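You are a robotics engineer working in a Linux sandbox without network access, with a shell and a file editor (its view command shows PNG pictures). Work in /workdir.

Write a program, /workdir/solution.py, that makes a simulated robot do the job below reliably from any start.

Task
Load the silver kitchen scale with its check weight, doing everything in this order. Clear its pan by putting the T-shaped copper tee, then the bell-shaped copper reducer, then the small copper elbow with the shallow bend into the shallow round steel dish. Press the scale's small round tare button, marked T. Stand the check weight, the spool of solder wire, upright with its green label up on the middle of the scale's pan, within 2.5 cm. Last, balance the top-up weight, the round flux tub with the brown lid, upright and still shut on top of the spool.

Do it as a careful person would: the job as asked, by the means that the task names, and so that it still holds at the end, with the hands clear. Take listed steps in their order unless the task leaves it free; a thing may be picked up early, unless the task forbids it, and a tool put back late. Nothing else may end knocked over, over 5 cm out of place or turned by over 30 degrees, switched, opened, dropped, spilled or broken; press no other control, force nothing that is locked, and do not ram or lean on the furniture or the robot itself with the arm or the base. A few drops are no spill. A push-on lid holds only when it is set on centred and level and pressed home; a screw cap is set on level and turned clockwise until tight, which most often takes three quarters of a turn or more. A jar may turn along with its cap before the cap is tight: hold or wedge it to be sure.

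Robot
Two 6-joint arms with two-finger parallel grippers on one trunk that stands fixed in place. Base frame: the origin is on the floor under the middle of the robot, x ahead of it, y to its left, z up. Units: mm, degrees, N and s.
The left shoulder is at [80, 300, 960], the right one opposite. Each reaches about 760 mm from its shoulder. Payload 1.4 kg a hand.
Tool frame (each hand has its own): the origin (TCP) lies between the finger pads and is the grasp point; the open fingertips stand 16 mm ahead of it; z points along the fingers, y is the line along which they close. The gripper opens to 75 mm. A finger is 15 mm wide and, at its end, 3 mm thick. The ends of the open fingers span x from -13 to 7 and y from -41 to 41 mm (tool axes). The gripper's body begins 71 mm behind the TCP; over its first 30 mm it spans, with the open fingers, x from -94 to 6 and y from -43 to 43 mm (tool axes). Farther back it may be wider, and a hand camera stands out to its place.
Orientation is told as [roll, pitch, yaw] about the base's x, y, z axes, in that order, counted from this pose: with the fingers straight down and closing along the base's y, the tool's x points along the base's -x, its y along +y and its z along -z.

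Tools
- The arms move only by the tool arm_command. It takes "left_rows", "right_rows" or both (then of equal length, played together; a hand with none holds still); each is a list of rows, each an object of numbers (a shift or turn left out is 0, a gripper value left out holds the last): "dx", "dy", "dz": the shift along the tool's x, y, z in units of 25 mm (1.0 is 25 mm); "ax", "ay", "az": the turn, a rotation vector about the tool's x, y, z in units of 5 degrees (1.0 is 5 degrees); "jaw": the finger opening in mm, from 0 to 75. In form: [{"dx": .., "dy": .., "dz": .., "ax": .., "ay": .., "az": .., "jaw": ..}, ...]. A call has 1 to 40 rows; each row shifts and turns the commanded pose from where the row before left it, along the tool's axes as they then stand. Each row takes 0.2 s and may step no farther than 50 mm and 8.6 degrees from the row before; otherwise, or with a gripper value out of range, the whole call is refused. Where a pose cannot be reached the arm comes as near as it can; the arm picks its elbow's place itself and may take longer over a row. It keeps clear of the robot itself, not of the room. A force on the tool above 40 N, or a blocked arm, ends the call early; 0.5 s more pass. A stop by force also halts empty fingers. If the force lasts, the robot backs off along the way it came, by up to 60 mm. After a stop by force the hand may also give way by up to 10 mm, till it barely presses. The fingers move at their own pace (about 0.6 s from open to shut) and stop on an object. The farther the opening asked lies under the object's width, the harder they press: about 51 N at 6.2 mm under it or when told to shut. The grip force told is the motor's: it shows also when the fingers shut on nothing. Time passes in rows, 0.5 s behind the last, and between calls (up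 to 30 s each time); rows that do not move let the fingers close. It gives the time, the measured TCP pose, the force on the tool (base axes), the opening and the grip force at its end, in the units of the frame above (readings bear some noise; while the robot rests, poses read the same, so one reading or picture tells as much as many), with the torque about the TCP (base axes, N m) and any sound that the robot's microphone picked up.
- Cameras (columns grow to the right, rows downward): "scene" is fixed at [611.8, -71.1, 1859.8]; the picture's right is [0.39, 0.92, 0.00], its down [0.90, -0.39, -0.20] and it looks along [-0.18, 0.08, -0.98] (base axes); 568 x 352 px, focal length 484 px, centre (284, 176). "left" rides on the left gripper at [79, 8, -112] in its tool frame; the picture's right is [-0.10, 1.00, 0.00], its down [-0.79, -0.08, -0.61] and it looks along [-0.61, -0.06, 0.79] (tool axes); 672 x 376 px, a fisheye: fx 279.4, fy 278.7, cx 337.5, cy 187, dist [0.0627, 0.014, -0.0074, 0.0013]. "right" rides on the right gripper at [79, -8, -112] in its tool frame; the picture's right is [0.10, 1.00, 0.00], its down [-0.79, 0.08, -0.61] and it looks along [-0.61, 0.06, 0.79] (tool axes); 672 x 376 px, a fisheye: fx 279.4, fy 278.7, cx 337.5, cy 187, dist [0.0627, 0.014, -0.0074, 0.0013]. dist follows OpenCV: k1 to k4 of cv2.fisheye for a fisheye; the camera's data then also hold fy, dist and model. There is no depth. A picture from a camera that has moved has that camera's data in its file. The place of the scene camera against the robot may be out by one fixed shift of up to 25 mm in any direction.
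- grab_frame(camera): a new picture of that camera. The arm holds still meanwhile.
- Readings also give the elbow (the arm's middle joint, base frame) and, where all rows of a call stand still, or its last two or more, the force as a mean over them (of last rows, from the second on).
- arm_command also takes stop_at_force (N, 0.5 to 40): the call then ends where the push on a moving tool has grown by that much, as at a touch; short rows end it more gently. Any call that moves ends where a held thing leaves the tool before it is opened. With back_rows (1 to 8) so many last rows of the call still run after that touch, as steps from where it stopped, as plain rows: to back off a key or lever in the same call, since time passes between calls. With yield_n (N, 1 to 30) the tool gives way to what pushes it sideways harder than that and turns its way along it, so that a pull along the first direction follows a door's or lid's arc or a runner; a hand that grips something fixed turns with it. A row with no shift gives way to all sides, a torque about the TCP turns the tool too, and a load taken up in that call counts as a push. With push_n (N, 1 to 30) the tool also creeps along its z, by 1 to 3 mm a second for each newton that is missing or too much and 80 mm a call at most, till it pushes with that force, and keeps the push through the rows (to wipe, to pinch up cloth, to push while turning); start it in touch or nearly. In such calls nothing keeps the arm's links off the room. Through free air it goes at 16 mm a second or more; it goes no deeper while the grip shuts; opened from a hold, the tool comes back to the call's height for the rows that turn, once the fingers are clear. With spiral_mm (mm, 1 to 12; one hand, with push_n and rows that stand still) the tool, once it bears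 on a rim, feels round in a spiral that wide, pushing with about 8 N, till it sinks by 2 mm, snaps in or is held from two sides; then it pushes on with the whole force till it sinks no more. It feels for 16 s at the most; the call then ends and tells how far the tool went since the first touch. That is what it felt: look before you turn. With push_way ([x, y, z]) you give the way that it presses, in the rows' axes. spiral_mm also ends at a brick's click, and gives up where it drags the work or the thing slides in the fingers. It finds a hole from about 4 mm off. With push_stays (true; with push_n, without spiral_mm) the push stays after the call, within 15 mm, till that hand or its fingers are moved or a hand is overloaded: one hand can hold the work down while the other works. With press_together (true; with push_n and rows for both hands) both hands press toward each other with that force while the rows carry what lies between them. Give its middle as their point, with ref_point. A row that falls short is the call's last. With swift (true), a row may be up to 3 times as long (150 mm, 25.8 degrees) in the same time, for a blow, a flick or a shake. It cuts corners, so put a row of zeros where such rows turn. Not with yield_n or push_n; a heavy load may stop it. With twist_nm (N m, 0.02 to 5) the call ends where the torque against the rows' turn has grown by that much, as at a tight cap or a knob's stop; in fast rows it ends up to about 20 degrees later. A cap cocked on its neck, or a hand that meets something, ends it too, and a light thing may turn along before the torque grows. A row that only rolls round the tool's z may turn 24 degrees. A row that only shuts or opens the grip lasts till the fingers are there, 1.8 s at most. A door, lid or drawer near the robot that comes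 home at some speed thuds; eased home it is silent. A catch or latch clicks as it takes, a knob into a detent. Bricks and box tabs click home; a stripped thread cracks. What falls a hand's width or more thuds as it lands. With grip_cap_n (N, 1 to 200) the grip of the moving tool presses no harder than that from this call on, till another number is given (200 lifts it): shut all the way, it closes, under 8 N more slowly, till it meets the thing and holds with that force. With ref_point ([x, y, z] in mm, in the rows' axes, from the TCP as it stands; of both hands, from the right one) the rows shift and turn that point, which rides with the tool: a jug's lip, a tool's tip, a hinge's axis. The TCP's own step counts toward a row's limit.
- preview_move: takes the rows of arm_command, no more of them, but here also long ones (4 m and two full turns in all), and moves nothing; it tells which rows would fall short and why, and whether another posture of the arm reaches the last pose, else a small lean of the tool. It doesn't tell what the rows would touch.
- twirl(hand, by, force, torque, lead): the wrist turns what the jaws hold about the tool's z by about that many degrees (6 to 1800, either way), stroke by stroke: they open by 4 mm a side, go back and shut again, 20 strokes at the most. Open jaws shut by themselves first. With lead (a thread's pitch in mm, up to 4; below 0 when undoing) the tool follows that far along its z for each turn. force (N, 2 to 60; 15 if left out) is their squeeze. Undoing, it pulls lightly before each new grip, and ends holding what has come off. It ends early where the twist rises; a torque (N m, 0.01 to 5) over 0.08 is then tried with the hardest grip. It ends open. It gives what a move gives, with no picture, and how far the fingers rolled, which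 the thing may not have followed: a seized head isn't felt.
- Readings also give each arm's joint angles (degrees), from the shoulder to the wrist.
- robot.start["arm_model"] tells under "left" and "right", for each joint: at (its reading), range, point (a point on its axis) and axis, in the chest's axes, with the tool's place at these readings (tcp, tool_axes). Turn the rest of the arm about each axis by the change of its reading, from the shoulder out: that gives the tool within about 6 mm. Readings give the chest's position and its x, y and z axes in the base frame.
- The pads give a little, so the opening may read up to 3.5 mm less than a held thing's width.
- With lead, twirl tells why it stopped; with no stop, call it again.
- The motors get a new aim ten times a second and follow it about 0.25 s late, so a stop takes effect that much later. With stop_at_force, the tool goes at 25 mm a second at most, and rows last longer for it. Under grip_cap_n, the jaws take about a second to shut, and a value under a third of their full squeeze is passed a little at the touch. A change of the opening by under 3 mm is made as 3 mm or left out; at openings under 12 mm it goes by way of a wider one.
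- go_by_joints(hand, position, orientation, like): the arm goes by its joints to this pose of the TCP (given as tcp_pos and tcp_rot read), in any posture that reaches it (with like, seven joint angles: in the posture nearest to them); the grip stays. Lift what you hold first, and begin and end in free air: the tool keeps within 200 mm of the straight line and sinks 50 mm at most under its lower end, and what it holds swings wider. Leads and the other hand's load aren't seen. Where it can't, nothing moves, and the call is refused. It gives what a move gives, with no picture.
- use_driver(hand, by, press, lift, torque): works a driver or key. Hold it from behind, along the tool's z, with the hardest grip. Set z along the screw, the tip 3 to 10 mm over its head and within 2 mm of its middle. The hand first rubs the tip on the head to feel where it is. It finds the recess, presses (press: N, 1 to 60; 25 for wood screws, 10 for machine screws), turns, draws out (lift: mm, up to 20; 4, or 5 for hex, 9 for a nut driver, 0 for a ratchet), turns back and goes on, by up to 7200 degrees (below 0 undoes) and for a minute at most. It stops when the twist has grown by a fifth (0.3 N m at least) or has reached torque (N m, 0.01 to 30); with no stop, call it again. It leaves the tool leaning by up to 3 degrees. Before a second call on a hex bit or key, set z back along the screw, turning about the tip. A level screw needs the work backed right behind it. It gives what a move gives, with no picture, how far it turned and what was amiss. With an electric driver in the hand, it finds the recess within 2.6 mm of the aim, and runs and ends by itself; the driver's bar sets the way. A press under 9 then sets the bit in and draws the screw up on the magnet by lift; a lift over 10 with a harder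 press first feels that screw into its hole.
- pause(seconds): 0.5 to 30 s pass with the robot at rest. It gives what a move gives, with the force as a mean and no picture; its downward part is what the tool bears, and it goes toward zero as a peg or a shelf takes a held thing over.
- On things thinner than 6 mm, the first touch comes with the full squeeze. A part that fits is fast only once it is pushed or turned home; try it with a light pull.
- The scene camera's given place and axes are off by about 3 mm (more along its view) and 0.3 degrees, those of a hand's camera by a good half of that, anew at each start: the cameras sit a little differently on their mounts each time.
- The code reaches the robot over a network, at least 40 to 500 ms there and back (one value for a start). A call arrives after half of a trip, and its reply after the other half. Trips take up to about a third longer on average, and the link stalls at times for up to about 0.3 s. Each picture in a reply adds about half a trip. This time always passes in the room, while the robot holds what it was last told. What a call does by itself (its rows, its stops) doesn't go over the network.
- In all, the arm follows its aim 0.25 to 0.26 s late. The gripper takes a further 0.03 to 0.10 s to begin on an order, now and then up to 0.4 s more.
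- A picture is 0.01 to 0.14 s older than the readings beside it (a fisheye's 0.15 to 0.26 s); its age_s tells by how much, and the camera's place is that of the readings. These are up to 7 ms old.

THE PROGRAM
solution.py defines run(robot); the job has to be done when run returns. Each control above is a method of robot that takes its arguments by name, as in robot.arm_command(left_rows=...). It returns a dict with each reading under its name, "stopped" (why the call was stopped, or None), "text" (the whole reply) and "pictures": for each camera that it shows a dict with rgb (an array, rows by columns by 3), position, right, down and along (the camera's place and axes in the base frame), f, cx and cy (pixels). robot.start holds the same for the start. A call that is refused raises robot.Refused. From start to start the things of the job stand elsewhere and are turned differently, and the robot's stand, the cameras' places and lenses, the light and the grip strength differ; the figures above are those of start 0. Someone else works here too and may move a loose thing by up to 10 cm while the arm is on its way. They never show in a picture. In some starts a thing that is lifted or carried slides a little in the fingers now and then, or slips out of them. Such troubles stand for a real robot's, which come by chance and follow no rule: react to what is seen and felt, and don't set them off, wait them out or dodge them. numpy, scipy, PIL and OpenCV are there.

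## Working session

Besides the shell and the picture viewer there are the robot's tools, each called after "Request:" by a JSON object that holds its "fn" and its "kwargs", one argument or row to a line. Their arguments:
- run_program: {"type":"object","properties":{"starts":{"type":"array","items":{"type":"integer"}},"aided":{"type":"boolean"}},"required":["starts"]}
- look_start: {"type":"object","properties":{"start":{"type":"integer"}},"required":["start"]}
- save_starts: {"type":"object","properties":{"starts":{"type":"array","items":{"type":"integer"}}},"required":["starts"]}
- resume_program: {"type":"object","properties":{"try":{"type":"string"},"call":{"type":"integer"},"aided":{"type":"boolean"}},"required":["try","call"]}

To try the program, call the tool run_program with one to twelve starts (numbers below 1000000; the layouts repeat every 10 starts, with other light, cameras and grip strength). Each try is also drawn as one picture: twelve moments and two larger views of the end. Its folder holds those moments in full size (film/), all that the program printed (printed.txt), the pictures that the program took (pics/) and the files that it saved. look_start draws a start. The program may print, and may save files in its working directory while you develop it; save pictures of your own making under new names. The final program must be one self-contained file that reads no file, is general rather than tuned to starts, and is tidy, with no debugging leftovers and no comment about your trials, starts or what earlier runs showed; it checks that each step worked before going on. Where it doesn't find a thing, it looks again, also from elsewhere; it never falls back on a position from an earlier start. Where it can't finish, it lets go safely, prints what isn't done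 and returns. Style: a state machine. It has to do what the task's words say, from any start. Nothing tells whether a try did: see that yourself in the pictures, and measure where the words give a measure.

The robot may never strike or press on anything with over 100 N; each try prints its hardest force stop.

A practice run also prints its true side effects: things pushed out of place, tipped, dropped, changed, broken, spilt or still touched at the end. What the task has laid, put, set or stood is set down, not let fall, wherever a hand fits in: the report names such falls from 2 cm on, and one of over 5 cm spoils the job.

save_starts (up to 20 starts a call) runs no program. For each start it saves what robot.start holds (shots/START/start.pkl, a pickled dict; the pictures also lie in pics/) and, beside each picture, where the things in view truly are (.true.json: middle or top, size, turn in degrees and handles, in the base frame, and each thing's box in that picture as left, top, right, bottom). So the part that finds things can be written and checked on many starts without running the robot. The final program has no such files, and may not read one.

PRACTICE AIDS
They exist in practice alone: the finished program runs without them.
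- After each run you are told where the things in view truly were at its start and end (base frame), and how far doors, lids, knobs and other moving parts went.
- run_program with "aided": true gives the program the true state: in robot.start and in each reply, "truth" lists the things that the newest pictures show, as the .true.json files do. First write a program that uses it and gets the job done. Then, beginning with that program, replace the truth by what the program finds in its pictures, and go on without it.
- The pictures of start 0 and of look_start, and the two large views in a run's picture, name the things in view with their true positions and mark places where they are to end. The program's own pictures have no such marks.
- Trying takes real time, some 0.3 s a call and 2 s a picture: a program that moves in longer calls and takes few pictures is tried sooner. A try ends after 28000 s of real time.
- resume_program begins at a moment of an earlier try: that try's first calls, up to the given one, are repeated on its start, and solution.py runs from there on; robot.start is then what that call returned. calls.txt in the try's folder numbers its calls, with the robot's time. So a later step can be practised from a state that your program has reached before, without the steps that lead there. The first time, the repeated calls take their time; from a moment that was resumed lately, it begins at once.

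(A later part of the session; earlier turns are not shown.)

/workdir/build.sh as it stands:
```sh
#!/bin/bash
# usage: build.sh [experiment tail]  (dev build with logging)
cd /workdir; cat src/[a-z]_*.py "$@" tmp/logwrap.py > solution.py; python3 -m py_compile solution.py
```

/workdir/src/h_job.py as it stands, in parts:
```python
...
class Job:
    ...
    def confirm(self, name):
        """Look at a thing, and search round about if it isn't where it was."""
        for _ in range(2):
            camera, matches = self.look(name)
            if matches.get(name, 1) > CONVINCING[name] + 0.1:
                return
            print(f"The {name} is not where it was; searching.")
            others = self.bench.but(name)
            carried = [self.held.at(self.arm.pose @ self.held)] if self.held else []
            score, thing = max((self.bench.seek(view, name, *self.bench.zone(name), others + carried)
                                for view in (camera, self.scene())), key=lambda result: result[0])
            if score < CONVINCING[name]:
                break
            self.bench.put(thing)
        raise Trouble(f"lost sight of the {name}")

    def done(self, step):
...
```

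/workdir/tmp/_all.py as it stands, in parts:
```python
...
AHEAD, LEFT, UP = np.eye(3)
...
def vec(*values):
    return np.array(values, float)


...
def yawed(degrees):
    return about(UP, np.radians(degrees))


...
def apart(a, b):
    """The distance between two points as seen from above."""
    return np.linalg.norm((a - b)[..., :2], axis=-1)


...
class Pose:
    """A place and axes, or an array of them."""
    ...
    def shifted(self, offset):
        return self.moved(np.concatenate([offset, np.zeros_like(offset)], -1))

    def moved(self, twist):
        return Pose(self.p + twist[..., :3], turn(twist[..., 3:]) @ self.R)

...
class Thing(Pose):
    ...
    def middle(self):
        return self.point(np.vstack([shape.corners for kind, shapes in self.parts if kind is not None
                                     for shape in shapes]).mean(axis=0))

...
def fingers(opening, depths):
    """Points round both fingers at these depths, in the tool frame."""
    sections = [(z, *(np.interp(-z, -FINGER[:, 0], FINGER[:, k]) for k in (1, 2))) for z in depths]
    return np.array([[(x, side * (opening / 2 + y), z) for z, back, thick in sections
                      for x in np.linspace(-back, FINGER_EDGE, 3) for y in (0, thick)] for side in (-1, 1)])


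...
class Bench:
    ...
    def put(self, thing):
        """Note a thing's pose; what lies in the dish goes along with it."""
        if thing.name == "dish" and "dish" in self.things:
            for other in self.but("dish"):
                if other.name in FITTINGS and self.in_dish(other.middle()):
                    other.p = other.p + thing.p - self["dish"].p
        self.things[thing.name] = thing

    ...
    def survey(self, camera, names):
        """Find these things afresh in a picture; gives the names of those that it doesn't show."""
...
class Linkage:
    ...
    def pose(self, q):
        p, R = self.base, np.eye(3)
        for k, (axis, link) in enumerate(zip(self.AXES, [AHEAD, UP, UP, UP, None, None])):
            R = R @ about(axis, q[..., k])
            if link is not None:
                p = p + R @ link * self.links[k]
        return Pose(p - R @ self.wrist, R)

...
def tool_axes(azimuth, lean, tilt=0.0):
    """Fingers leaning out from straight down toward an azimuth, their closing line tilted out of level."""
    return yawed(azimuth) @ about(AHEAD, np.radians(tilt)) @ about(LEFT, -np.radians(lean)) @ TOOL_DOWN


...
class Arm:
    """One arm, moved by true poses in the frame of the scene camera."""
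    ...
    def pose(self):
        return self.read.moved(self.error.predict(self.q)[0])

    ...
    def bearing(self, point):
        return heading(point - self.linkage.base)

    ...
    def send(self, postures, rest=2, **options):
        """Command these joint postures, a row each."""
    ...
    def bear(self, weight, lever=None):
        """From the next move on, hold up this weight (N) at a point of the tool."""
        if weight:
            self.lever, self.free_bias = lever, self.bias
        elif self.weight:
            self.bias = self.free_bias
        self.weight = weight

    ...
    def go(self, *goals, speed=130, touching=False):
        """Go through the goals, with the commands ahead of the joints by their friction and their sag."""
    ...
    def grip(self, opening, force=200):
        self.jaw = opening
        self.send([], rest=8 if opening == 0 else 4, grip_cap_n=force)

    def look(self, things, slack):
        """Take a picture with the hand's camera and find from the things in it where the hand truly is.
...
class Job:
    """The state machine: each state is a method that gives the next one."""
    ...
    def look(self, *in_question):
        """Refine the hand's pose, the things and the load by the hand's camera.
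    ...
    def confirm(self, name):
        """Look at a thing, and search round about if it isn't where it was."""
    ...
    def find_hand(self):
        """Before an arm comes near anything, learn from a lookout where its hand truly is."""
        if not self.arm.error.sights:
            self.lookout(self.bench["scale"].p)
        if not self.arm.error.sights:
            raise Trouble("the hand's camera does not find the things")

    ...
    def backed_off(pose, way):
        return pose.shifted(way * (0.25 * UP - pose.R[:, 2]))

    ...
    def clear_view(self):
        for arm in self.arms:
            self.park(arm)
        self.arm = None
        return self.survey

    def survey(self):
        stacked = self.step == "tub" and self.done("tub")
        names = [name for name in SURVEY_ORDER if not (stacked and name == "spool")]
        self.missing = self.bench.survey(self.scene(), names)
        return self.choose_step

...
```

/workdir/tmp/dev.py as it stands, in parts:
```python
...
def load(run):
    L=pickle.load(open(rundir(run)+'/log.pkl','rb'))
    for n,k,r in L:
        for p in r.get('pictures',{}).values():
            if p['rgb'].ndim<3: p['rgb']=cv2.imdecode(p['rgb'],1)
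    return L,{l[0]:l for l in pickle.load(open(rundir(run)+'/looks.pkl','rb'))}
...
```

View /workdir/tmp/z.png

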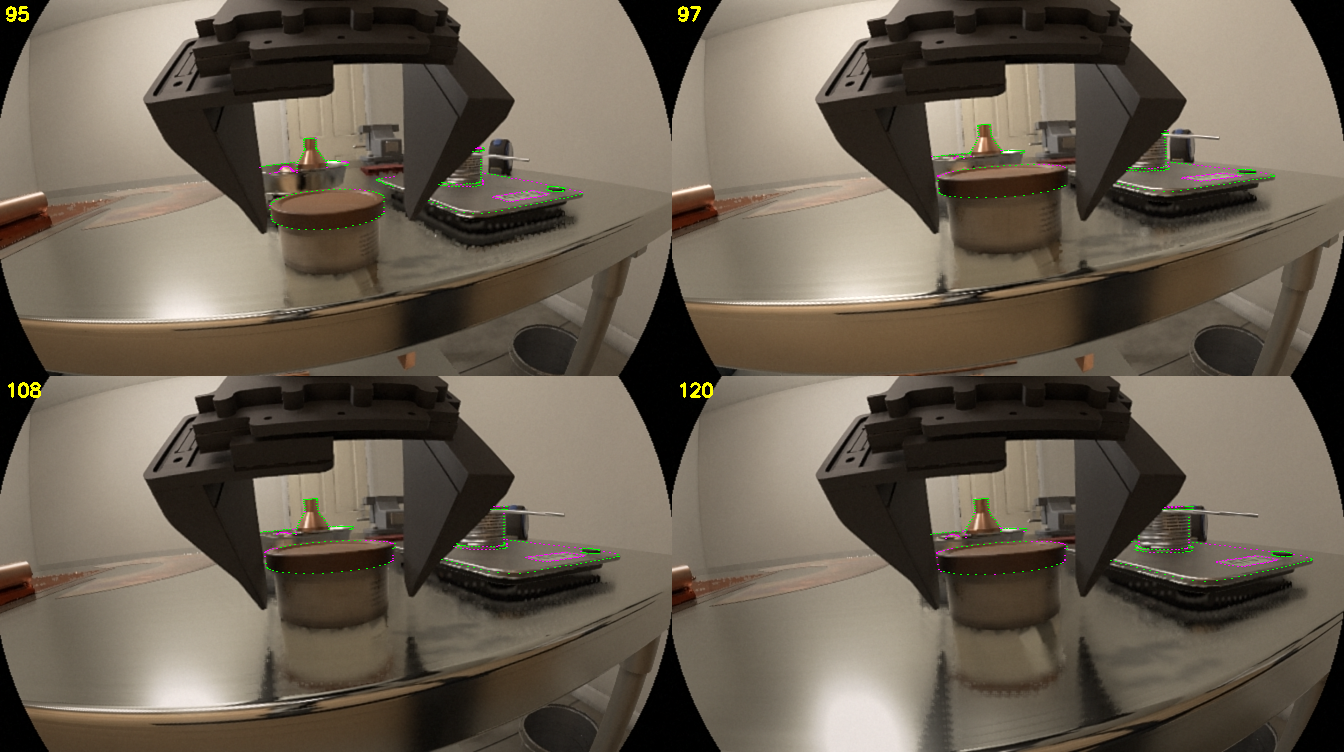

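```bash
cd /workdir; grep -v "^truly" runs/006_start0/printed.txt | head -30 | cut -c1-200; tail -50 runs/006_start0/solution.py | grep -n -A32 "^def tub\|^def run\|^def exp" | head -70; grep -n "back" runs/006_start0/solution.py | tail; python3 - <<'E'
import pickle
L=pickle.load(open('/workdir/runs/010_start3/log.pkl','rb'))
for i in (96,98,109): print(i,[l for l in L[i][2]['text'].split('\n') if not l.startswith(('right','chest'))],{k:v for k,v in L[i][1].items() if 'rows' not in k})
E
```

```text
v 26 back 42 rel [-43.    0.1  26.1]
 at miss [-1.   0.   0.1] w 75.0 0.1 F [-4.   0.4 -1.7] tub [460.0, 210.0, 908.0] 0 90.0 lid [460.0, 210.0, 924.0] 0 None 10.5
 shut miss [1.6 0.6 1.3] w 0.0 3.9 F [-1.5 -0.3 -0.4] tub [473.0, 206.0, 908.0] 0 87.0 lid [473.0, 206.0, 924.0] 0 None 16.2
  open 75.0
v 26 back 36 rel [-36.4  -0.3  25.1]
 at miss [-0.4 -0.2 -0.9] w 75.0 0.0 F [-2.7  2.1 -0.3] tub [473.0, 206.0, 908.0] 0 87.0 lid [473.0, 206.0, 924.0] 0 None 22.4
 shut miss [ 1.1 -0.4 -0.2] w 63.4 17.6 F [-0.9  1.6  0. ] tub [473.0, 205.0, 908.0] 0 88.0 lid [473.0, 205.0, 924.0] 0 None 25.3
 up miss None w 63.4 18.1 F [-0.3 -0.6 -3.8] tub [464.0, 205.0, 919.0] 2 88.0 lid [465.0, 205.0, 935.0] 2 None 27.4
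 down miss [0.5 0.5 0.3] w 63.4 17.9 F [-0.7  0.1  1. ] tub [472.0, 205.0, 908.0] 1 88.0 lid [473.0, 205.0, 925.0] 1 None 29.5
  open 75.0
v 26 back 31 rel [-31.1  -0.   27.1]
 at miss [-0.1 -0.   1.1] w 75.0 0.1 F [-3.3  0.5 -0.7] tub [473.0, 205.0, 908.0] 0 88.0 lid [473.0, 205.0, 924.0] 0 None 35.4
 shut miss [1.  0.1 2.5] w 67.4 17.9 F [-2.5  0.7 -0.8] tub [473.0, 205.0, 908.0] 0 88.0 lid [473.0, 205.0, 924.0] 0 None 38.1
 up miss None w 67.4 17.7 F [-0.1 -0.5 -3.3] tub [468.0, 206.0, 918.0] 2 87.0 lid [468.0, 205.0, 935.0] 2 None 40.0
 down miss [0.7 0.1 2.4] w 67.4 18.2 F [ 0.5 -0.3  1.6] tub [473.0, 204.0, 908.0] 0 88.0 lid [473.0, 204.0, 924.0] 0 None 42.2
  open 75.0
v 20 back 36 rel [-34.2   0.   21. ]
 at miss [1.8 0.1 1.1] w 75.0 0.1 F [-2.4  0.8 -0.7] tub [473.0, 204.0, 908.0] 0 88.0 lid [473.0, 204.0, 924.0] 0 None 48.1
 shut miss [ 2.1 -0.3  0.9] w 63.2 17.4 F [-4.3  0.2  0.6] tub [473.0, 202.0, 908.0] 0 89.0 lid [473.0, 202.0, 924.0] 0 None 51.0
 up miss None w 63.2 17.1 F [-0.6  0.2 -5.3] tub [465.0, 205.0, 917.0] 3 89.0 lid [466.0, 205.0, 934.0] 3 None 53.1
 down miss [0.6 1.  1.3] w 63.2 16.9 F [-0.7  0.   1.1] tub [472.0, 204.0, 908.0] 1 90.0 lid [472.0, 204.0, 925.0] 1 None 55.2
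  open 75.0
v 33 back 36 rel [-34.3   0.4  35. ]
 at miss [1.7 0.5 2. ] w 75.0 0.0 F [-1.4 -0.2  0.3] tub [473.0, 204.0, 908.0] 0 91.0 lid [473.0, 204.0, 924.0] 0 None 60.9
 shut miss [3.5 1.1 3.6] w 40.8 0.1 F [ 1.6  0.5 -0.3] tub [490.0, 200.0, 908.0] 0 92.0 lid [490.0, 200.0, 924.0] 0 stopped in row 4 (left hand): the held thing left the tool; the commanded pose is no
  open 74.9
v 39 back 36 rel [-35.4   0.2  39.6]
 at miss [0.6 0.2 0.6] w 74.9 0.1 F [-3.7  0.8 -1.3] tub [490.0, 200.0, 908.0] 0 91.0 lid [490.0, 200.0, 924.0] 0 None 69.7
 shut miss [1.7 0.5 1. ] w 62.1 17.1 F [-2.6  0.6 -0.7] tub [493.0, 199.0, 908.0] 0 89.0 lid [493.0, 199.0, 924.0] 0 None 72.6
 up miss None w 38.7 0.0 F [ 2.6  0.  -1.1] tub [497.0, 197.0, 908.0] 0 75.0 lid [497.0, 197.0, 924.0] 0 stopped in row 7 (left hand): the held thing left the tool; the commanded pose is now the measu
6:def run(robot):
7-    A=Arm(robot,'left'); sl=[0.7,0.7,0.3,1]
8-    A.go(A.pose.shifted(UP*130))
9-    th=true_things(robot); tub=th[3].p
10-    A.go(Pose([400,170,1030],tool_axes(-22,20))); A.look(th,sl)
11-    az=heading(tub-vec(60,300,0)); R=tool_axes(az,42); fw=yawed(az)[:,0]
12-    def st(tag,goal=None):
13-        t=truth(robot,'flux tub'); l=truth(robot,'flux tub lid')
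14-        print(tag,'miss',None if goal is None else (A.pose.p-goal.p)@yawed(az),'w',A.width,A.reading['left_grip_force'],'F',A.force,'tub',t['centre'],t['tilt'],t['yaw'],'lid',l['centre'],l['tilt'],A.reading['stopped'],A.reading['clock'])
15-    for v,back in ((26,42),(26,36),(26,31),(20,36),(33,36),(39,36)):
16-        th=true_things(robot); tub=th[3].p
17-        G=Pose(tub-fw*back+UP*v,R)
18-        A.go(G.shifted(-fw*35+UP*20),G.shifted(-fw*20+UP*4)); c,f=A.look(th,sl)
19-        G=Pose(f[3].p-fw*back+UP*v,R)
20-        A.go(G,speed=25); c,f=A.look(th,sl); print('v',v,'back',back,'rel',(A.pose.p-f[3].p)@yawed(az)); st(' at',G)
21-        A.grip(0,20); robot.grab_frame(camera='left'); st(' shut',G)
22-        if A.width>50:
23-            A.go(G.shifted(UP*20),speed=30); robot.grab_frame(camera='left'); st(' up')
24-            A.go(G.shifted(UP*0),speed=20); st(' down',G)
25-        A.grip(75); print('  open',A.width)
26-        if A.width<74.5: A.grip(0,200); print(A.width); A.grip(75); print(A.width)
27-    A.go(G.shifted(-fw*30+UP*4),G.shifted(-fw*30+UP*120))
28-    b=th[0].world(BUTTON); R=tool_axes(heading(b-vec(60,300,0)),30); tip=R@vec(3,0,16)
29-    G=Pose(b-tip,R); A.jaw=0
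30-    A.go(G.shifted(UP*110),G.shifted(UP*35)); A.look(th,sl); A.go(G.shifted(UP*10),speed=30); A.look(th,sl); print('above',A.pose.p-G.p,A.force)
31-    s=A.go(G.shifted(-UP*14),speed=10,stop_at_force=10); print('press',A.pose.p-G.p,A.force,s); print([l for l in A.reading['text'].split('\n') if not l.startswith(('right','chest'))])
32-    robot.grab_frame(camera='left'); A.send([],rest=3); print('rest',A.pose.p-G.p,A.force)
33-    A.go(G.shifted(UP*40),speed=40); print('up',A.pose.p-G.p,A.force); robot.grab_frame(camera='left')
34-    A.go(G.shifted(UP*100)); print('up',A.pose.p-G.p,A.force);robot.grab_frame(camera='scene')
35-
36-
37-import pickle as _pickle
38-np.set_printoptions(precision=1, suppress=True, linewidth=200)
--
47:def run(robot):
48-    rec = _Rec(robot)
49-    try: _run(rec)
50-    finally: _pickle.dump(rec.log, open('log.pkl', 'wb'))
343:    finger = np.array([(x, jaw / 2 + y, z) for back, thick, z in ((-9, 4, 16), (-26, 9, -14), (-58, 27, -57), (-90, 27, -72))
344:                       for x in (back, 7) for y in (-1, thick)], float)
670:            back = np.linalg.inv(to_camera)
672:            seen = mean + back @ own_share @ np.linalg.solve(covariance, to_camera @ (error - mean))
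673:            self.error.add(self.q, seen, back @ own_share @ back.T)
695:    for v,back in ((26,42),(26,36),(26,31),(20,36),(33,36),(39,36)):
697:        G=Pose(tub-fw*back+UP*v,R)
699:        G=Pose(f[3].p-fw*back+UP*v,R)
700:        A.go(G,speed=25); c,f=A.look(th,sl); print('v',v,'back',back,'rel',(A.pose.p-f[3].p)@yawed(az)); st(' at',G)
96 ['clock: 246.5', 'left_tcp_pos: [384.8, 262.9, 914.0]', 'left_tcp_rot: [0.8, -42.5, -6.5]', 'left_ft_force: [-0.6, 1.9, 2.4]', 'left_mean force: [0.1, 0.03, 2.38]', 'left_moment: [0.03, 0.04, -0.01]', 'left_width: 74.9', 'left_grip_force: 0.1', 'left_joint angles: [7.2, -12.1, 0.0, 138.6, 11.1, 91.3, 0.5]', 'left_elbow: [25.2, 303.8, 1218.1]', "left joints allow a turn about the tool's z of: [120.0, -120.0]"] {}
98 ['clock: 249.3', 'left_tcp_pos: [384.3, 262.4, 911.2]', 'left_tcp_rot: [0.7, -42.2, -6.3]', 'left_ft_force: [-1.4, -0.4, 0.7]', 'left_mean force: [0.02, 0.01, 1.37]', 'left_moment: [0.01, 0.04, 0.01]', 'left_width: 21.4', 'left_grip_force: 0.1', 'left_joint angles: [7.2, -11.8, 0.0, 138.9, 10.8, 91.2, 0.6]', 'left_elbow: [25.9, 304.1, 1217.8]', "left joints allow a turn about the tool's z of: [120.0, -120.0]"] {'grip_cap_n': 28}
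109 ['clock: 270.5', 'left_tcp_pos: [406.6, 260.4, 912.7]', 'left_tcp_rot: [0.5, -42.5, -6.2]', 'left_ft_force: [2.1, -1.8, -0.3]', 'left_mean force: [-0.41, 0.39, 1.31]', 'left_moment: [-0.03, -0.01, 0.07]', 'left_width: 19.5', 'left_grip_force: 0.1', 'left_joint angles: [6.9, -6.8, 0.0, 134.6, 9.8, 91.0, 0.6]', 'left_elbow: [49.0, 301.1, 1221.9]', "left joints allow a turn about the tool's z of: [120.0, -120.0]", 'stopped in row 1 (left hand): the held thing left the tool; the commanded pose is now the measured one'] {'grip_cap_n': 28}
```

```bash
cd /workdir; cat > tmp/ex_tub.py <<'E'


def tr(robot, name):
    robot.grab_frame(camera='left')
    return [t for t in robot.log[-1][2]['truth'] if t['name'] == name][0] if isinstance(robot.log[-1][2]['truth'], list) else None

def _exp(job):
    job.clear_view(); job.survey(); job.step = 'tub'
    A = job.arm = job.arms[0]; job.find_hand()
    for back, v, cap in TESTS:
        tub = job.bench['tub']; az = A.bearing(tub.p); fw = yawed(az)[:, 0]
        G = lambda: Pose(job.bench['tub'].p - fw * back + UP * v, tool_axes(az, 42))
        A.jaw = 75
        A.go(job.backed_off(G(), 60)); job.confirm('tub'); A.go(job.backed_off(G(), 24), speed=40); job.confirm('tub')
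        A.go(G(), speed=25); job.look('tub')
        t0 = np.array(tr(job.robot, 'flux tub')['centre'])
        out = []
        try:
            A.jaw = 0
            for k in range(3):
                A.send([], rest=1, grip_cap_n=cap); out.append((A.width, A.reply['left_grip_force']))
            if A.width > 50:
                here = A.pose; A.bear(2.8, vec(-15, 0, 20)); A.go(here.shifted(UP * 20), speed=30); out.append(('up', A.width, (A.pose.p - here.p).round().tolist(), tr(job.robot, 'flux tub')['tilt']))
                A.go(here, speed=20, touching=True); A.bear(0); A.go(here.shifted(-UP * 2), speed=8, touching=True)
        except Trouble as t: out.append(('left', A.width)); A.bear(0)
        A.grip(75); out.append(('open', A.width, A.reply['left_grip_force']))
        if A.width < 74.4: A.grip(0, 200); out.append(('hard', A.width)); A.grip(75); out.append(('open', A.width, A.reply['left_grip_force']))
        print(back, v, cap, 'rel', ((A.pose.p - job.bench['tub'].p) @ yawed(az)).round(1), out, 'moved', (np.array(tr(job.robot, 'flux tub')['centre']) - t0).round())
        A.go(job.backed_off(A.pose, 40), speed=45)
        job.confirm('tub')
TESTS = [(26, 26, 16), (31, 26, 16), (23, 26, 20), (23, 26, 28), (23, 26, 200), (31, 26, 20), (26, 20, 28), (26, 26, 28)]
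Job.run = _exp
E
./build.sh tmp/ex_tub.py; python3 - <<'E'
import pickle
L=pickle.load(open('/workdir/runs/008_start0/log.pkl','rb'))
print(type(L[3][2]['truth']), L[3][2]['truth'][0] if isinstance(L[3][2]['truth'],list) else list(L[3][2]['truth'])[:5])
E
```

```text
<class 'list'> {'name': 'copper tee', 'centre': [608.0, 67.0, 919.0], 'size': [39.0, 25.0, 58.0], 'yaw': 90.0, 'tilt': 93, 'foot_top_z': [903.0, 935.0]}
```

Request:
{"fn": "run_program", "kwargs": {
  "starts": [3,0],
  "aided": true
}}

```text
start 3: the program ran to its end; ended at 173 s after 137 calls; force stops 0; side effects: none; picture: runs/011_start3/film.png
truly, at the start (base frame, mm): copper tee middle [558.0, 117.0, 919.0], turned 90.0 degrees; steel parts dish middle [654.0, 261.0, 911.0], turned -108.0 degrees; copper reducer coupling middle [493.0, 49.0, 942.0], turned 173.0 degrees; shallow copper elbow middle [495.0, 125.0, 917.0], turned 90.0 degrees; kitchen scale tare button middle [424.0, 15.0, 909.0], slid to -0.0 (shut 0.0, open 2.0); solder wire spool middle [447.0, -133.0, 911.0], turned 90.0 degrees; kitchen scale pan top [528.0, 70.0, 908.0], turned -90.0 degrees; flux tub middle [410.0, 260.0, 908.0], turned 90.0 degrees; flux tub lid middle [410.0, 260.0, 924.0], turned 90.0 degrees; kitchen scale middle [510.0, 70.0, 899.0], turned -90.0 degrees; tape measure middle [660.0, -130.0, 923.0], turned 120.0 degrees; eighth bend of the thin copper strip middle [370.0, 591.0, 890.0], turned to -0.0 degrees (shut 0.0, open 70.0); seventh bend of the thin copper strip middle [407.0, 592.0, 890.0], turned to -0.0 degrees (shut 0.0, open 70.0); sixth bend of the thin copper strip middle [443.0, 592.0, 890.0], turned to -0.0 degrees (shut 0.0, open 70.0); fifth bend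 of the thin copper strip middle [479.0, 593.0, 890.0], turned to -0.0 degrees (shut 0.0, open 70.0); thin copper strip middle [515.0, 593.0, 890.0], turned 90.0 degrees
truly, at the end (base frame, mm): copper tee middle [558.0, 117.0, 919.0], turned 90.0 degrees; steel parts dish middle [654.0, 261.0, 911.0], turned -108.0 degrees; copper reducer coupling middle [493.0, 49.0, 942.0], turned 173.0 degrees; shallow copper elbow middle [495.0, 125.0, 917.0], turned 90.0 degrees; kitchen scale tare button middle [424.0, 15.0, 909.0], slid to -0.0 (shut 0.0, open 2.0); solder wire spool middle [447.0, -133.0, 911.0], turned 90.0 degrees; kitchen scale pan top [528.0, 70.0, 908.0], turned -90.0 degrees; flux tub middle [527.0, 231.0, 908.0], turned 84.0 degrees; flux tub lid middle [527.0, 231.0, 924.0], turned 84.0 degrees; kitchen scale middle [510.0, 70.0, 899.0], turned -90.0 degrees; sixth bend of the thin copper strip middle [443.0, 592.0, 890.0], turned to -0.0 degrees (shut 0.0, open 70.0); seventh bend of the thin copper strip middle [407.0, 592.0, 890.0], turned to -0.0 degrees (shut 0.0, open 70.0); eighth bend of the thin copper strip middle [370.0, 591.0, 890.0], turned to -0.0 degrees (shut 0.0, open 70.0); third bend of the thin copper strip middle [587.0, 594.0, 890.0], turned to -0.0 degrees (shut 0.0, open 70.0); second bend of the thin copper strip middle [623.0, 595.0, 890.0], turned to -0.0 degrees (shut 0.0, open 70.0); steel bench block middle [865.0, 240.0, 902.0], turned 96.0 degrees
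truly, parts that move: kitchen scale tare button slides from 0 (shut) to 2 (open) mm: -0 at the start, -0 to -0 on the way, -0 at the end; eighth bend of the thin copper strip turns from 0 (shut) to 70 (open) degrees: -0 at the start, -0 to -0 on the way, -0 at the end; seventh bend of the thin copper strip turns from 0 (shut) to 70 (open) degrees: -0 at the start, -0 to -0 on the way, -0 at the end; sixth bend of the thin copper strip turns from 0 (shut) to 70 (open) degrees: -0 at the start, -0 to -0 on the way, -0 at the end; fifth bend of the thin copper strip turns from 0 (shut) to 70 (open) degrees: -0 at the start, -0 to -0 on the way, -0 at the end; fourth bend of the thin copper strip turns from 0 (shut) to 70 (open) degrees: -0 at the start, -0 to -0 on the way, -0 at the end; third bend of the thin copper strip turns from 0 (shut) to 70 (open) degrees: -0 at the start, -0 to -0 on the way, -0 at the end; second bend of the thin copper strip turns from 0 (shut) to 70 (open) degrees: -0 at the start, -0 to -0 on the way, -0 at the end
26 26 16 rel [-21.8   1.5  53.6] [(68.2, 11.7), (68.2, 12.2), (68.2, 12.2), ('left', 48.4), ('open', 74.9, 0.1)] moved [21. -3.  0.]
31 26 16 rel [-23.7   1.5  55.8] [(65.1, 14.6), (65.1, 14.8), (65.1, 14.6), ('left', 41.7), ('open', 74.9, 0.0)] moved [13. -3.  0.]
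23 26 20 rel [-21.5   1.5  50.2] [(71.4, 16.0), (71.4, 16.3), (71.4, 16.1), ('left', 41.7), ('open', 74.9, 0.1)] moved [29. -6.  0.]
The tub is not where it was; searching.
23 26 28 rel [-23.1   1.1  22.8] [('left', 26.1), ('open', 74.9, 0.0)] moved [29. -7.  0.]
The tub is not where it was; searching.
23 26 200 rel [-21.7   1.4  26.3] [(71.8, 56.4), (71.8, 57.3), (71.8, 57.3), ('up', 71.8, [3.0, 0.0, 25.0], 0), ('open', 74.9, 0.0)] moved [ 2. -1.  0.]
31 26 20 rel [-29.8   2.3  25.9] [('left', 45.6), ('open', 74.9, 0.1)] moved [20. -3.  0.]
26 20 28 rel [-25.6   2.4  20.6] [(71.0, 25.8), (71.0, 24.6), (71.0, 25.3), ('up', 71.0, [2.0, 0.0, 25.0], 1), ('open', 74.9, 0.0)] moved [0. 0. 0.]
26 26 28 rel [-25.9   1.   28.4] [(71.0, 25.1), (71.0, 25.3), (71.0, 25.1), ('up', 71.0, [2.0, 0.0, 25.0], 1), ('open', 74.9, 0.0)] moved [ 0. -2.  0.]

start 0: the program ran to its end; ended at 186 s after 145 calls; force stops 0; side effects: none; picture: runs/011_start0/film.png
truly, at the start (base frame, mm): copper tee middle [608.0, 67.0, 919.0], turned 90.0 degrees; steel parts dish middle [646.0, 214.0, 911.0], turned 170.0 degrees; copper reducer coupling middle [619.0, -33.0, 942.0], turned -18.0 degrees; shallow copper elbow middle [545.0, 75.0, 917.0], turned 90.0 degrees; kitchen scale tare button middle [474.0, -35.0, 909.0], slid to -0.0 (shut 0.0, open 2.0); solder wire spool middle [556.0, -214.0, 911.0], turned 90.0 degrees; kitchen scale pan top [578.0, 20.0, 908.0], turned -90.0 degrees; flux tub middle [460.0, 210.0, 908.0], turned 90.0 degrees; flux tub lid middle [460.0, 210.0, 924.0], turned 90.0 degrees; eighth bend of the thin copper strip middle [420.0, 541.0, 890.0], turned to -0.0 degrees (shut 0.0, open 70.0); seventh bend of the thin copper strip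 middle [457.0, 542.0, 890.0], turned to -0.0 degrees (shut 0.0, open 70.0); sixth bend of the thin copper strip middle [493.0, 542.0, 890.0], turned to -0.0 degrees (shut 0.0, open 70.0); fifth bend of the thin copper strip middle [529.0, 543.0, 890.0], turned to -0.0 degrees (shut 0.0, open 70.0); thin copper strip middle [565.0, 543.0, 890.0], turned 90.0 degrees; kitchen scale middle [560.0, 20.0, 899.0], turned -90.0 degrees; fourth bend of the thin copper strip middle [601.0, 544.0, 890.0], turned to -0.0 degrees (shut 0.0, open 70.0)
truly, at the end (base frame, mm): copper tee middle [608.0, 67.0, 919.0], turned 90.0 degrees; steel parts dish middle [646.0, 214.0, 911.0], turned 170.0 degrees; copper reducer coupling middle [619.0, -33.0, 942.0], turned -18.0 degrees; shallow copper elbow middle [545.0, 75.0, 917.0], turned 90.0 degrees; kitchen scale tare button middle [474.0, -35.0, 909.0], slid to -0.0 (shut 0.0, open 2.0); solder wire spool middle [556.0, -214.0, 911.0], turned 90.0 degrees; kitchen scale pan top [578.0, 20.0, 908.0], turned -90.0 degrees; flux tub middle [512.0, 201.0, 908.0], turned 74.0 degrees; flux tub lid middle [512.0, 201.0, 924.0], turned 74.0 degrees; kitchen scale middle [560.0, 20.0, 899.0], turned -90.0 degrees; seventh bend of the thin copper strip middle [457.0, 542.0, 890.0], turned to -0.0 degrees (shut 0.0, open 70.0); eighth bend of the thin copper strip middle [420.0, 541.0, 890.0], turned to -0.0 degrees (shut 0.0, open 70.0); sixth bend of the thin copper strip middle [493.0, 542.0, 890.0], turned to -0.0 degrees (shut 0.0, open 70.0); fifth bend of the thin copper strip middle [529.0, 543.0, 890.0], turned to -0.0 degrees (shut 0.0, open 70.0); thin copper strip middle [565.0, 543.0, 890.0], turned 90.0 degrees; fourth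 bend of the thin copper strip middle [601.0, 544.0, 890.0], turned to -0.0 degrees (shut 0.0, open 70.0)
truly, parts that move: kitchen scale tare button slides from 0 (shut) to 2 (open) mm: -0 at the start, -0 to -0 on the way, -0 at the end; eighth bend of the thin copper strip turns from 0 (shut) to 70 (open) degrees: -0 at the start, -0 to -0 on the way, -0 at the end; seventh bend of the thin copper strip turns from 0 (shut) to 70 (open) degrees: -0 at the start, -0 to -0 on the way, -0 at the end; sixth bend of the thin copper strip turns from 0 (shut) to 70 (open) degrees: -0 at the start, -0 to -0 on the way, -0 at the end; fifth bend of the thin copper strip turns from 0 (shut) to 70 (open) degrees: -0 at the start, -0 to -0 on the way, -0 at the end; fourth bend of the thin copper strip turns from 0 (shut) to 70 (open) degrees: -0 at the start, -0 to -0 on the way, -0 at the end; third bend of the thin copper strip turns from 0 (shut) to 70 (open) degrees: -0 at the start, -0 to -0 on the way, -0 at the end
26 26 16 rel [-25.4  -0.1  21.5] [(68.5, 13.3), (68.5, 13.5), (68.5, 12.8), ('up', 68.5, [4.0, -1.0, 27.0], 1), ('open', 75.0, 0.0)] moved [3. 2. 0.]
31 26 16 rel [-29.9   0.   26.3] [(65.9, 12.5), (65.9, 14.6), (65.9, 14.8), ('up', 65.9, [2.0, -1.0, 25.0], 1), ('open', 74.9, 0.1)] moved [1. 1. 0.]
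23 26 20 rel [-23.6   0.4  25.3] [(72.6, 18.3), (72.6, 18.6), (72.6, 18.1), ('up', 72.6, [3.0, -1.0, 26.0], 1), ('open', 75.0, 0.1)] moved [ 2. -1.  0.]
23 26 28 rel [-24.3   0.1  23.8] [(70.1, 19.2), ('left', 39.7), ('open', 75.0, 0.0)] moved [28. -7.  0.]
The tub is not where it was; searching.
23 26 200 rel [-24.2   0.3  25.7] [(71.8, 50.9), (71.8, 51.0), (71.8, 51.0), ('up', 71.8, [3.0, -1.0, 25.0], 1), ('open', 75.0, 0.0)] moved [-1.  0.  0.]
31 26 20 rel [-21.6  -0.6  60.4] [(65.0, 17.3), (65.0, 17.3), (65.0, 18.0), ('left', 37.6), ('open', 74.6, 0.0)] moved [18. -2.  0.]
26 20 28 rel [-26.6   0.4  19.7] [(71.0, 24.3), (71.0, 24.5), (71.0, 24.4), ('up', 71.0, [3.0, -1.0, 25.0], 0), ('open', 75.0, 0.0)] moved [ 0. -1.  0.]
26 26 28 rel [-27.2   0.6  25.2] [(71.0, 24.6), (71.0, 24.8), (71.0, 24.9), ('up', 71.0, [2.0, -1.0, 25.0], 1), ('open', 75.0, 0.1)] moved [ 0. -1.  0.]
```

```bash
cd /workdir; python3 - <<'E'
s=open('tmp/ex_tub.py').read()
s=s.replace("for back, v, cap in TESTS:","for back, v, cap, skew in TESTS:").replace("az = A.bearing(tub.p);","az = A.bearing(tub.p) + skew;")
s=s.replace("for k in range(3):\n                A.send([], rest=1, grip_cap_n=cap)","for k in range(1):\n                A.send([], rest=4, grip_cap_n=cap)")
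s=s.replace("        A.go(G(), speed=25); job.look('tub')\n        t0 = np.array(tr(job.robot, 'flux tub')['centre'])","        ta = np.array(tr(job.robot, 'flux tub')['centre']); A.go(G(), speed=25); job.look('tub')\n        t0 = np.array(tr(job.robot, 'flux tub')['centre']); rel = ((A.pose.p - job.bench['tub'].p) @ yawed(az)).round(1)")
a=s.index("        print(back, v, cap"); b=s.index("        job.confirm('tub')\nTESTS")
s=s[:a]+"""        t1 = np.array(tr(job.robot, 'flux tub')['centre'])
        A.go(A.pose.shifted(-fw * 14 + UP * 2), job.backed_off(A.pose.shifted(-fw * 14), 30), speed=35)
        print(back, v, cap, skew, 'rel', rel, out, 'pushed', (t0 - ta)[:2], 'moved', (t1 - t0)[:2], 'off', np.array(tr(job.robot, 'flux tub')['centre']) - t1)
"""+s[b:]
import re
s=re.sub(r"TESTS = .*","TESTS = [(20, 25, 200, 0), (20, 25, 200, 8), (20, 25, 200, 16), (20, 25, 200, -8), (16, 25, 200, 4), (12, 25, 200, 12), (23, 25, 200, 8), (23, 25, 200, 16), (26, 25, 200, 8), (26, 25, 200, 0), (29, 25, 200, 4), (20, 20, 200, -4), (20, 30, 200, 4)]",s)
open('tmp/ex_tub.py','w').write(s)
E
./build.sh tmp/ex_tub.py
```

```text
(no output)
```

Request:
{"fn": "run_program", "kwargs": {
  "starts": [3,0],
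  "aided": true
}}

```text
start 3: the program crashed; ended at 170 s after 138 calls; force stops 0; side effects: none; picture: runs/012_start3/film.png
truly, at the start (base frame, mm): copper tee middle [558.0, 117.0, 919.0], turned 90.0 degrees; steel parts dish middle [654.0, 261.0, 911.0], turned -108.0 degrees; copper reducer coupling middle [493.0, 49.0, 942.0], turned 173.0 degrees; shallow copper elbow middle [495.0, 125.0, 917.0], turned 90.0 degrees; kitchen scale tare button middle [424.0, 15.0, 909.0], slid to -0.0 (shut 0.0, open 2.0); solder wire spool middle [447.0, -133.0, 911.0], turned 90.0 degrees; kitchen scale pan top [528.0, 70.0, 908.0], turned -90.0 degrees; flux tub middle [410.0, 260.0, 908.0], turned 90.0 degrees; flux tub lid middle [410.0, 260.0, 924.0], turned 90.0 degrees; kitchen scale middle [510.0, 70.0, 899.0], turned -90.0 degrees; tape measure middle [660.0, -130.0, 923.0], turned 120.0 degrees; eighth bend of the thin copper strip middle [370.0, 591.0, 890.0], turned to -0.0 degrees (shut 0.0, open 70.0); seventh bend of the thin copper strip middle [407.0, 592.0, 890.0], turned to -0.0 degrees (shut 0.0, open 70.0); sixth bend of the thin copper strip middle [443.0, 592.0, 890.0], turned to -0.0 degrees (shut 0.0, open 70.0); fifth bend of the thin copper strip middle [479.0, 593.0, 890.0], turned to -0.0 degrees (shut 0.0, open 70.0); thin copper strip middle [515.0, 593.0, 890.0], turned 90.0 degrees
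truly, at the end (base frame, mm): copper tee middle [558.0, 117.0, 919.0], turned 90.0 degrees; steel parts dish middle [654.0, 261.0, 911.0], turned -108.0 degrees; copper reducer coupling middle [493.0, 49.0, 942.0], turned 173.0 degrees; shallow copper elbow middle [495.0, 125.0, 917.0], turned 90.0 degrees; kitchen scale tare button middle [424.0, 15.0, 909.0], slid to -0.0 (shut 0.0, open 2.0); solder wire spool middle [447.0, -133.0, 911.0], turned 90.0 degrees; kitchen scale pan top [528.0, 70.0, 908.0], turned -90.0 degrees; flux tub middle [444.0, 246.0, 908.0], turned 73.0 degrees; flux tub lid middle [444.0, 246.0, 924.0], turned 73.0 degrees; kitchen scale middle [510.0, 70.0, 899.0], turned -90.0 degrees; seventh bend of the thin copper strip middle [407.0, 592.0, 890.0], turned to -0.0 degrees (shut 0.0, open 70.0); eighth bend of the thin copper strip middle [370.0, 591.0, 890.0], turned to -0.0 degrees (shut 0.0, open 70.0); sixth bend of the thin copper strip middle [443.0, 592.0, 890.0], turned to -0.0 degrees (shut 0.0, open 70.0); fifth bend of the thin copper strip middle [479.0, 593.0, 890.0], turned to -0.0 degrees (shut 0.0, open 70.0); thin copper strip middle [515.0, 593.0, 890.0], turned 90.0 degrees; fourth bend of the thin copper strip middle [551.0, 594.0, 890.0], turned to -0.0 degrees (shut 0.0, open 70.0)
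truly, parts that move: kitchen scale tare button slides from 0 (shut) to 2 (open) mm: -0 at the start, -0 to -0 on the way, -0 at the end; eighth bend of the thin copper strip turns from 0 (shut) to 70 (open) degrees: -0 at the start, -0 to -0 on the way, -0 at the end; seventh bend of the thin copper strip turns from 0 (shut) to 70 (open) degrees: -0 at the start, -0 to -0 on the way, -0 at the end; sixth bend of the thin copper strip turns from 0 (shut) to 70 (open) degrees: -0 at the start, -0 to -0 on the way, -0 at the end; fifth bend of the thin copper strip turns from 0 (shut) to 70 (open) degrees: -0 at the start, -0 to -0 on the way, -0 at the end; fourth bend of the thin copper strip turns from 0 (shut) to 70 (open) degrees: -0 at the start, -0 to -0 on the way, -0 at the end; third bend of the thin copper strip turns from 0 (shut) to 70 (open) degrees: -0 at the start, -0 to -0 on the way, -0 at the end; second bend of the thin copper strip turns from 0 (shut) to 70 (open) degrees: -0 at the start, -0 to -0 on the way, -0 at the end
20 25 200 0 rel [-20.4   2.4  23.5] [(73.3, 56.5), ('up', 73.3, [2.0, 1.0, 25.0], 1), ('open', 74.9, 0.1)] pushed [ 0. -1.] moved [2. 0.] off [0. 0. 0.]
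20 25 200 8 rel [-21.3   2.1  23.9] [(72.9, 56.7), ('up', 72.5, [2.0, -0.0, 26.0], 1), ('open', 74.9, 0.0)] pushed [ 2. -3.] moved [1. 1.] off [0. 0. 0.]
20 25 200 16 rel [-20.6   2.8  26.5] [(72.9, 56.4), ('up', 72.9, [3.0, -0.0, 24.0], 1), ('open', 74.9, 0.1)] pushed [ 2. -2.] moved [4. 1.] off [-1.  1.  0.]
20 25 200 -8 rel [-19.8   2.3  24.8] [(73.3, 56.7), ('up', 73.3, [3.0, -1.0, 28.0], 1), ('open', 74.9, 0.0)] pushed [ 1. -1.] moved [ 0. -3.] off [0. 0. 0.]
16 25 200 4 rel [-16.6   1.5  28.5] [(72.5, 57.2), ('up', 72.5, [-0.0, -0.0, 23.0], 0), ('open', 74.9, 0.1)] pushed [ 8. -5.] moved [2. 0.] off [0. 0. 0.]
12 25 200 12 rel [-16.5   3.6  26.4] [(72.9, 57.5), ('up', 72.9, [3.0, 0.0, 26.0], 1), ('open', 74.9, 0.2)] pushed [10. -3.] moved [1. 2.] off [-1.  1.  0.]
23 25 200 8 rel [-23.    2.   24.2] [(72.2, 56.8), ('up', 72.2, [3.0, -0.0, 25.0], 1), ('open', 74.9, 0.1)] pushed [ 1. -1.] moved [1. 0.] off [0. 0. 0.]
The tub is not where it was; searching.
The tub is not where it was; searching.
Traceback (most recent call last):
  File "solution.py", line 1497, in run
    try: job.run()
         ~~~~~~~^^
  File "solution.py", line 1440, in _exp
    A.go(job.backed_off(G(), 60)); job.confirm('tub'); A.go(job.backed_off(G(), 24), speed=40); job.confirm('tub')
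                                                                                                ~~~~~~~~~~~^^^^^^^
  File "solution.py", line 1190, in confirm
    raise Trouble(f"lost sight of the {name}")
<run_path>.Trouble: lost sight of the tub

start 0: the program crashed; ended at 125 s after 98 calls; force stops 0; side effects: flux tub/cap is still touched; picture: runs/012_start0/film.png
truly, at the start (base frame, mm): copper tee middle [608.0, 67.0, 919.0], turned 90.0 degrees; steel parts dish middle [646.0, 214.0, 911.0], turned 170.0 degrees; copper reducer coupling middle [619.0, -33.0, 942.0], turned -18.0 degrees; shallow copper elbow middle [545.0, 75.0, 917.0], turned 90.0 degrees; kitchen scale tare button middle [474.0, -35.0, 909.0], slid to -0.0 (shut 0.0, open 2.0); solder wire spool middle [556.0, -214.0, 911.0], turned 90.0 degrees; kitchen scale pan top [578.0, 20.0, 908.0], turned -90.0 degrees; flux tub middle [460.0, 210.0, 908.0], turned 90.0 degrees; flux tub lid middle [460.0, 210.0, 924.0], turned 90.0 degrees; eighth bend of the thin copper strip middle [420.0, 541.0, 890.0], turned to -0.0 degrees (shut 0.0, open 70.0); seventh bend of the thin copper strip middle [457.0, 542.0, 890.0], turned to -0.0 degrees (shut 0.0, open 70.0); sixth bend of the thin copper strip middle [493.0, 542.0, 890.0], turned to -0.0 degrees (shut 0.0, open 70.0); fifth bend of the thin copper strip middle [529.0, 543.0, 890.0], turned to -0.0 degrees (shut 0.0, open 70.0); thin copper strip middle [565.0, 543.0, 890.0], turned 90.0 degrees; kitchen scale middle [560.0, 20.0, 899.0], turned -90.0 degrees; fourth bend of the thin copper strip middle [601.0, 544.0, 890.0], turned to -0.0 degrees (shut 0.0, open 70.0)
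truly, at the end (base frame, mm): copper tee middle [608.0, 67.0, 919.0], turned 90.0 degrees; steel parts dish middle [646.0, 214.0, 911.0], turned 170.0 degrees; copper reducer coupling middle [619.0, -33.0, 942.0], turned -18.0 degrees; shallow copper elbow middle [545.0, 75.0, 917.0], turned 90.0 degrees; kitchen scale tare button middle [474.0, -35.0, 909.0], slid to -0.0 (shut 0.0, open 2.0); solder wire spool middle [556.0, -214.0, 911.0], turned 90.0 degrees; kitchen scale pan top [578.0, 20.0, 908.0], turned -90.0 degrees; flux tub middle [427.0, 215.0, 918.0], turned 86.0 degrees; flux tub lid middle [430.0, 214.0, 934.0], turned 86.0 degrees; kitchen scale middle [560.0, 20.0, 899.0], turned -90.0 degrees; eighth bend of the thin copper strip middle [420.0, 541.0, 890.0], turned to -0.0 degrees (shut 0.0, open 70.0); seventh bend of the thin copper strip middle [457.0, 542.0, 890.0], turned to -0.0 degrees (shut 0.0, open 70.0); sixth bend of the thin copper strip middle [493.0, 542.0, 890.0], turned to -0.0 degrees (shut 0.0, open 70.0); fifth bend of the thin copper strip middle [529.0, 543.0, 890.0], turned to -0.0 degrees (shut 0.0, open 70.0); thin copper strip middle [565.0, 543.0, 890.0], turned 90.0 degrees; fourth bend of the thin copper strip middle [601.0, 544.0, 890.0], turned to -0.0 degrees (shut 0.0, open 70.0)
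truly, parts that move: kitchen scale tare button slides from 0 (shut) to 2 (open) mm: -0 at the start, -0 to -0 on the way, -0 at the end; eighth bend of the thin copper strip turns from 0 (shut) to 70 (open) degrees: -0 at the start, -0 to -0 on the way, -0 at the end; seventh bend of the thin copper strip turns from 0 (shut) to 70 (open) degrees: -0 at the start, -0 to -0 on the way, -0 at the end; sixth bend of the thin copper strip turns from 0 (shut) to 70 (open) degrees: -0 at the start, -0 to -0 on the way, -0 at the end; fifth bend of the thin copper strip turns from 0 (shut) to 70 (open) degrees: -0 at the start, -0 to -0 on the way, -0 at the end; fourth bend of the thin copper strip turns from 0 (shut) to 70 (open) degrees: -0 at the start, -0 to -0 on the way, -0 at the end; third bend of the thin copper strip turns from 0 (shut) to 70 (open) degrees: -0 at the start, -0 to -0 on the way, -0 at the end
20 25 200 0 rel [-20.    0.7  23.3] [(73.9, 51.2), ('up', 73.9, [2.0, -0.0, 25.0], 1), ('open', 75.0, 0.0)] pushed [0. 0.] moved [1. 0.] off [0. 0. 0.]
20 25 200 8 rel [-20.7   0.9  24.6] [(73.0, 50.5), ('up', 73.0, [2.0, -1.0, 26.0], 1), ('open', 75.0, 0.2)] pushed [0. 0.] moved [ 1. -1.] off [-1.  0.  0.]
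20 25 200 16 rel [-22.2   1.6  22.9] [(73.0, 50.3), ('up', 73.0, [4.0, -1.0, 28.0], 1), ('open', 75.0, 0.1)] pushed [1. 0.] moved [ 1. -1.] off [0. 1. 0.]
20 25 200 -8 rel [-21.9   0.7  22.1] [(72.5, 51.0), ('up', 72.5, [3.0, -1.0, 28.0], 1), ('open', 75.0, 0.2)] pushed [0. 0.] moved [ 1. -1.] off [0. 0. 0.]
16 25 200 4 rel [-16.9   1.7  27.9] [(73.8, 49.4), ('up', 73.8, [3.0, -0.0, 24.0], 0), ('open', 75.0, 0.1)] pushed [ 4. -2.] moved [0. 1.] off [-41.   8.  11.]
The tub is not where it was; searching.
The tub is not where it was; searching.
Traceback (most recent call last):
  File "solution.py", line 1497, in run
    try: job.run()
         ~~~~~~~^^
  File "solution.py", line 1457, in _exp
    job.confirm('tub')
    ~~~~~~~~~~~^^^^^^^
  File "solution.py", line 1190, in confirm
    raise Trouble(f"lost sight of the {name}")
<run_path>.Trouble: lost sight of the tub
```

```bash
cd /workdir
python3 - <<'E'
p='src/h_job.py'; s=open(p).read()
s=s.replace('''            print(f"The {name} is not where it was; searching.")
''','')
s=s.replace('''                break
            self.bench.put(thing)
''','''                break
            if apart(thing.middle(), self.bench[name].middle()) < 8:
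                return
            print(f"The {name} has been moved.")
            self.bench.put(thing)
''')
open(p,'w').write(s)
import re
s=open('tmp/ex_tub.py').read()
s=re.sub(r"TESTS = .*","TESTS = [(24, 25, 200, 0), (24, 25, 200, 8), (24, 25, 200, 16), (26, 25, 200, -8), (26, 25, 200, 4), (26, 25, 200, 12), (28, 25, 200, 8), (28, 25, 200, 0), (24, 20, 200, -4), (24, 30, 200, 4), (31, 25, 200, 8), (15, 28, 200, 4), (15, 28, 200, -4)]",s)
s=s.replace("A.go(A.pose.shifted(-fw * 14 + UP * 2),","A.go(A.pose.shifted(-fw * 3 - UP * 6), A.pose.shifted(-fw * 14 - UP * 4),")
open('tmp/ex_tub.py','w').write(s)
E
./build.sh tmp/ex_tub.py
```

```text
(no output)
```

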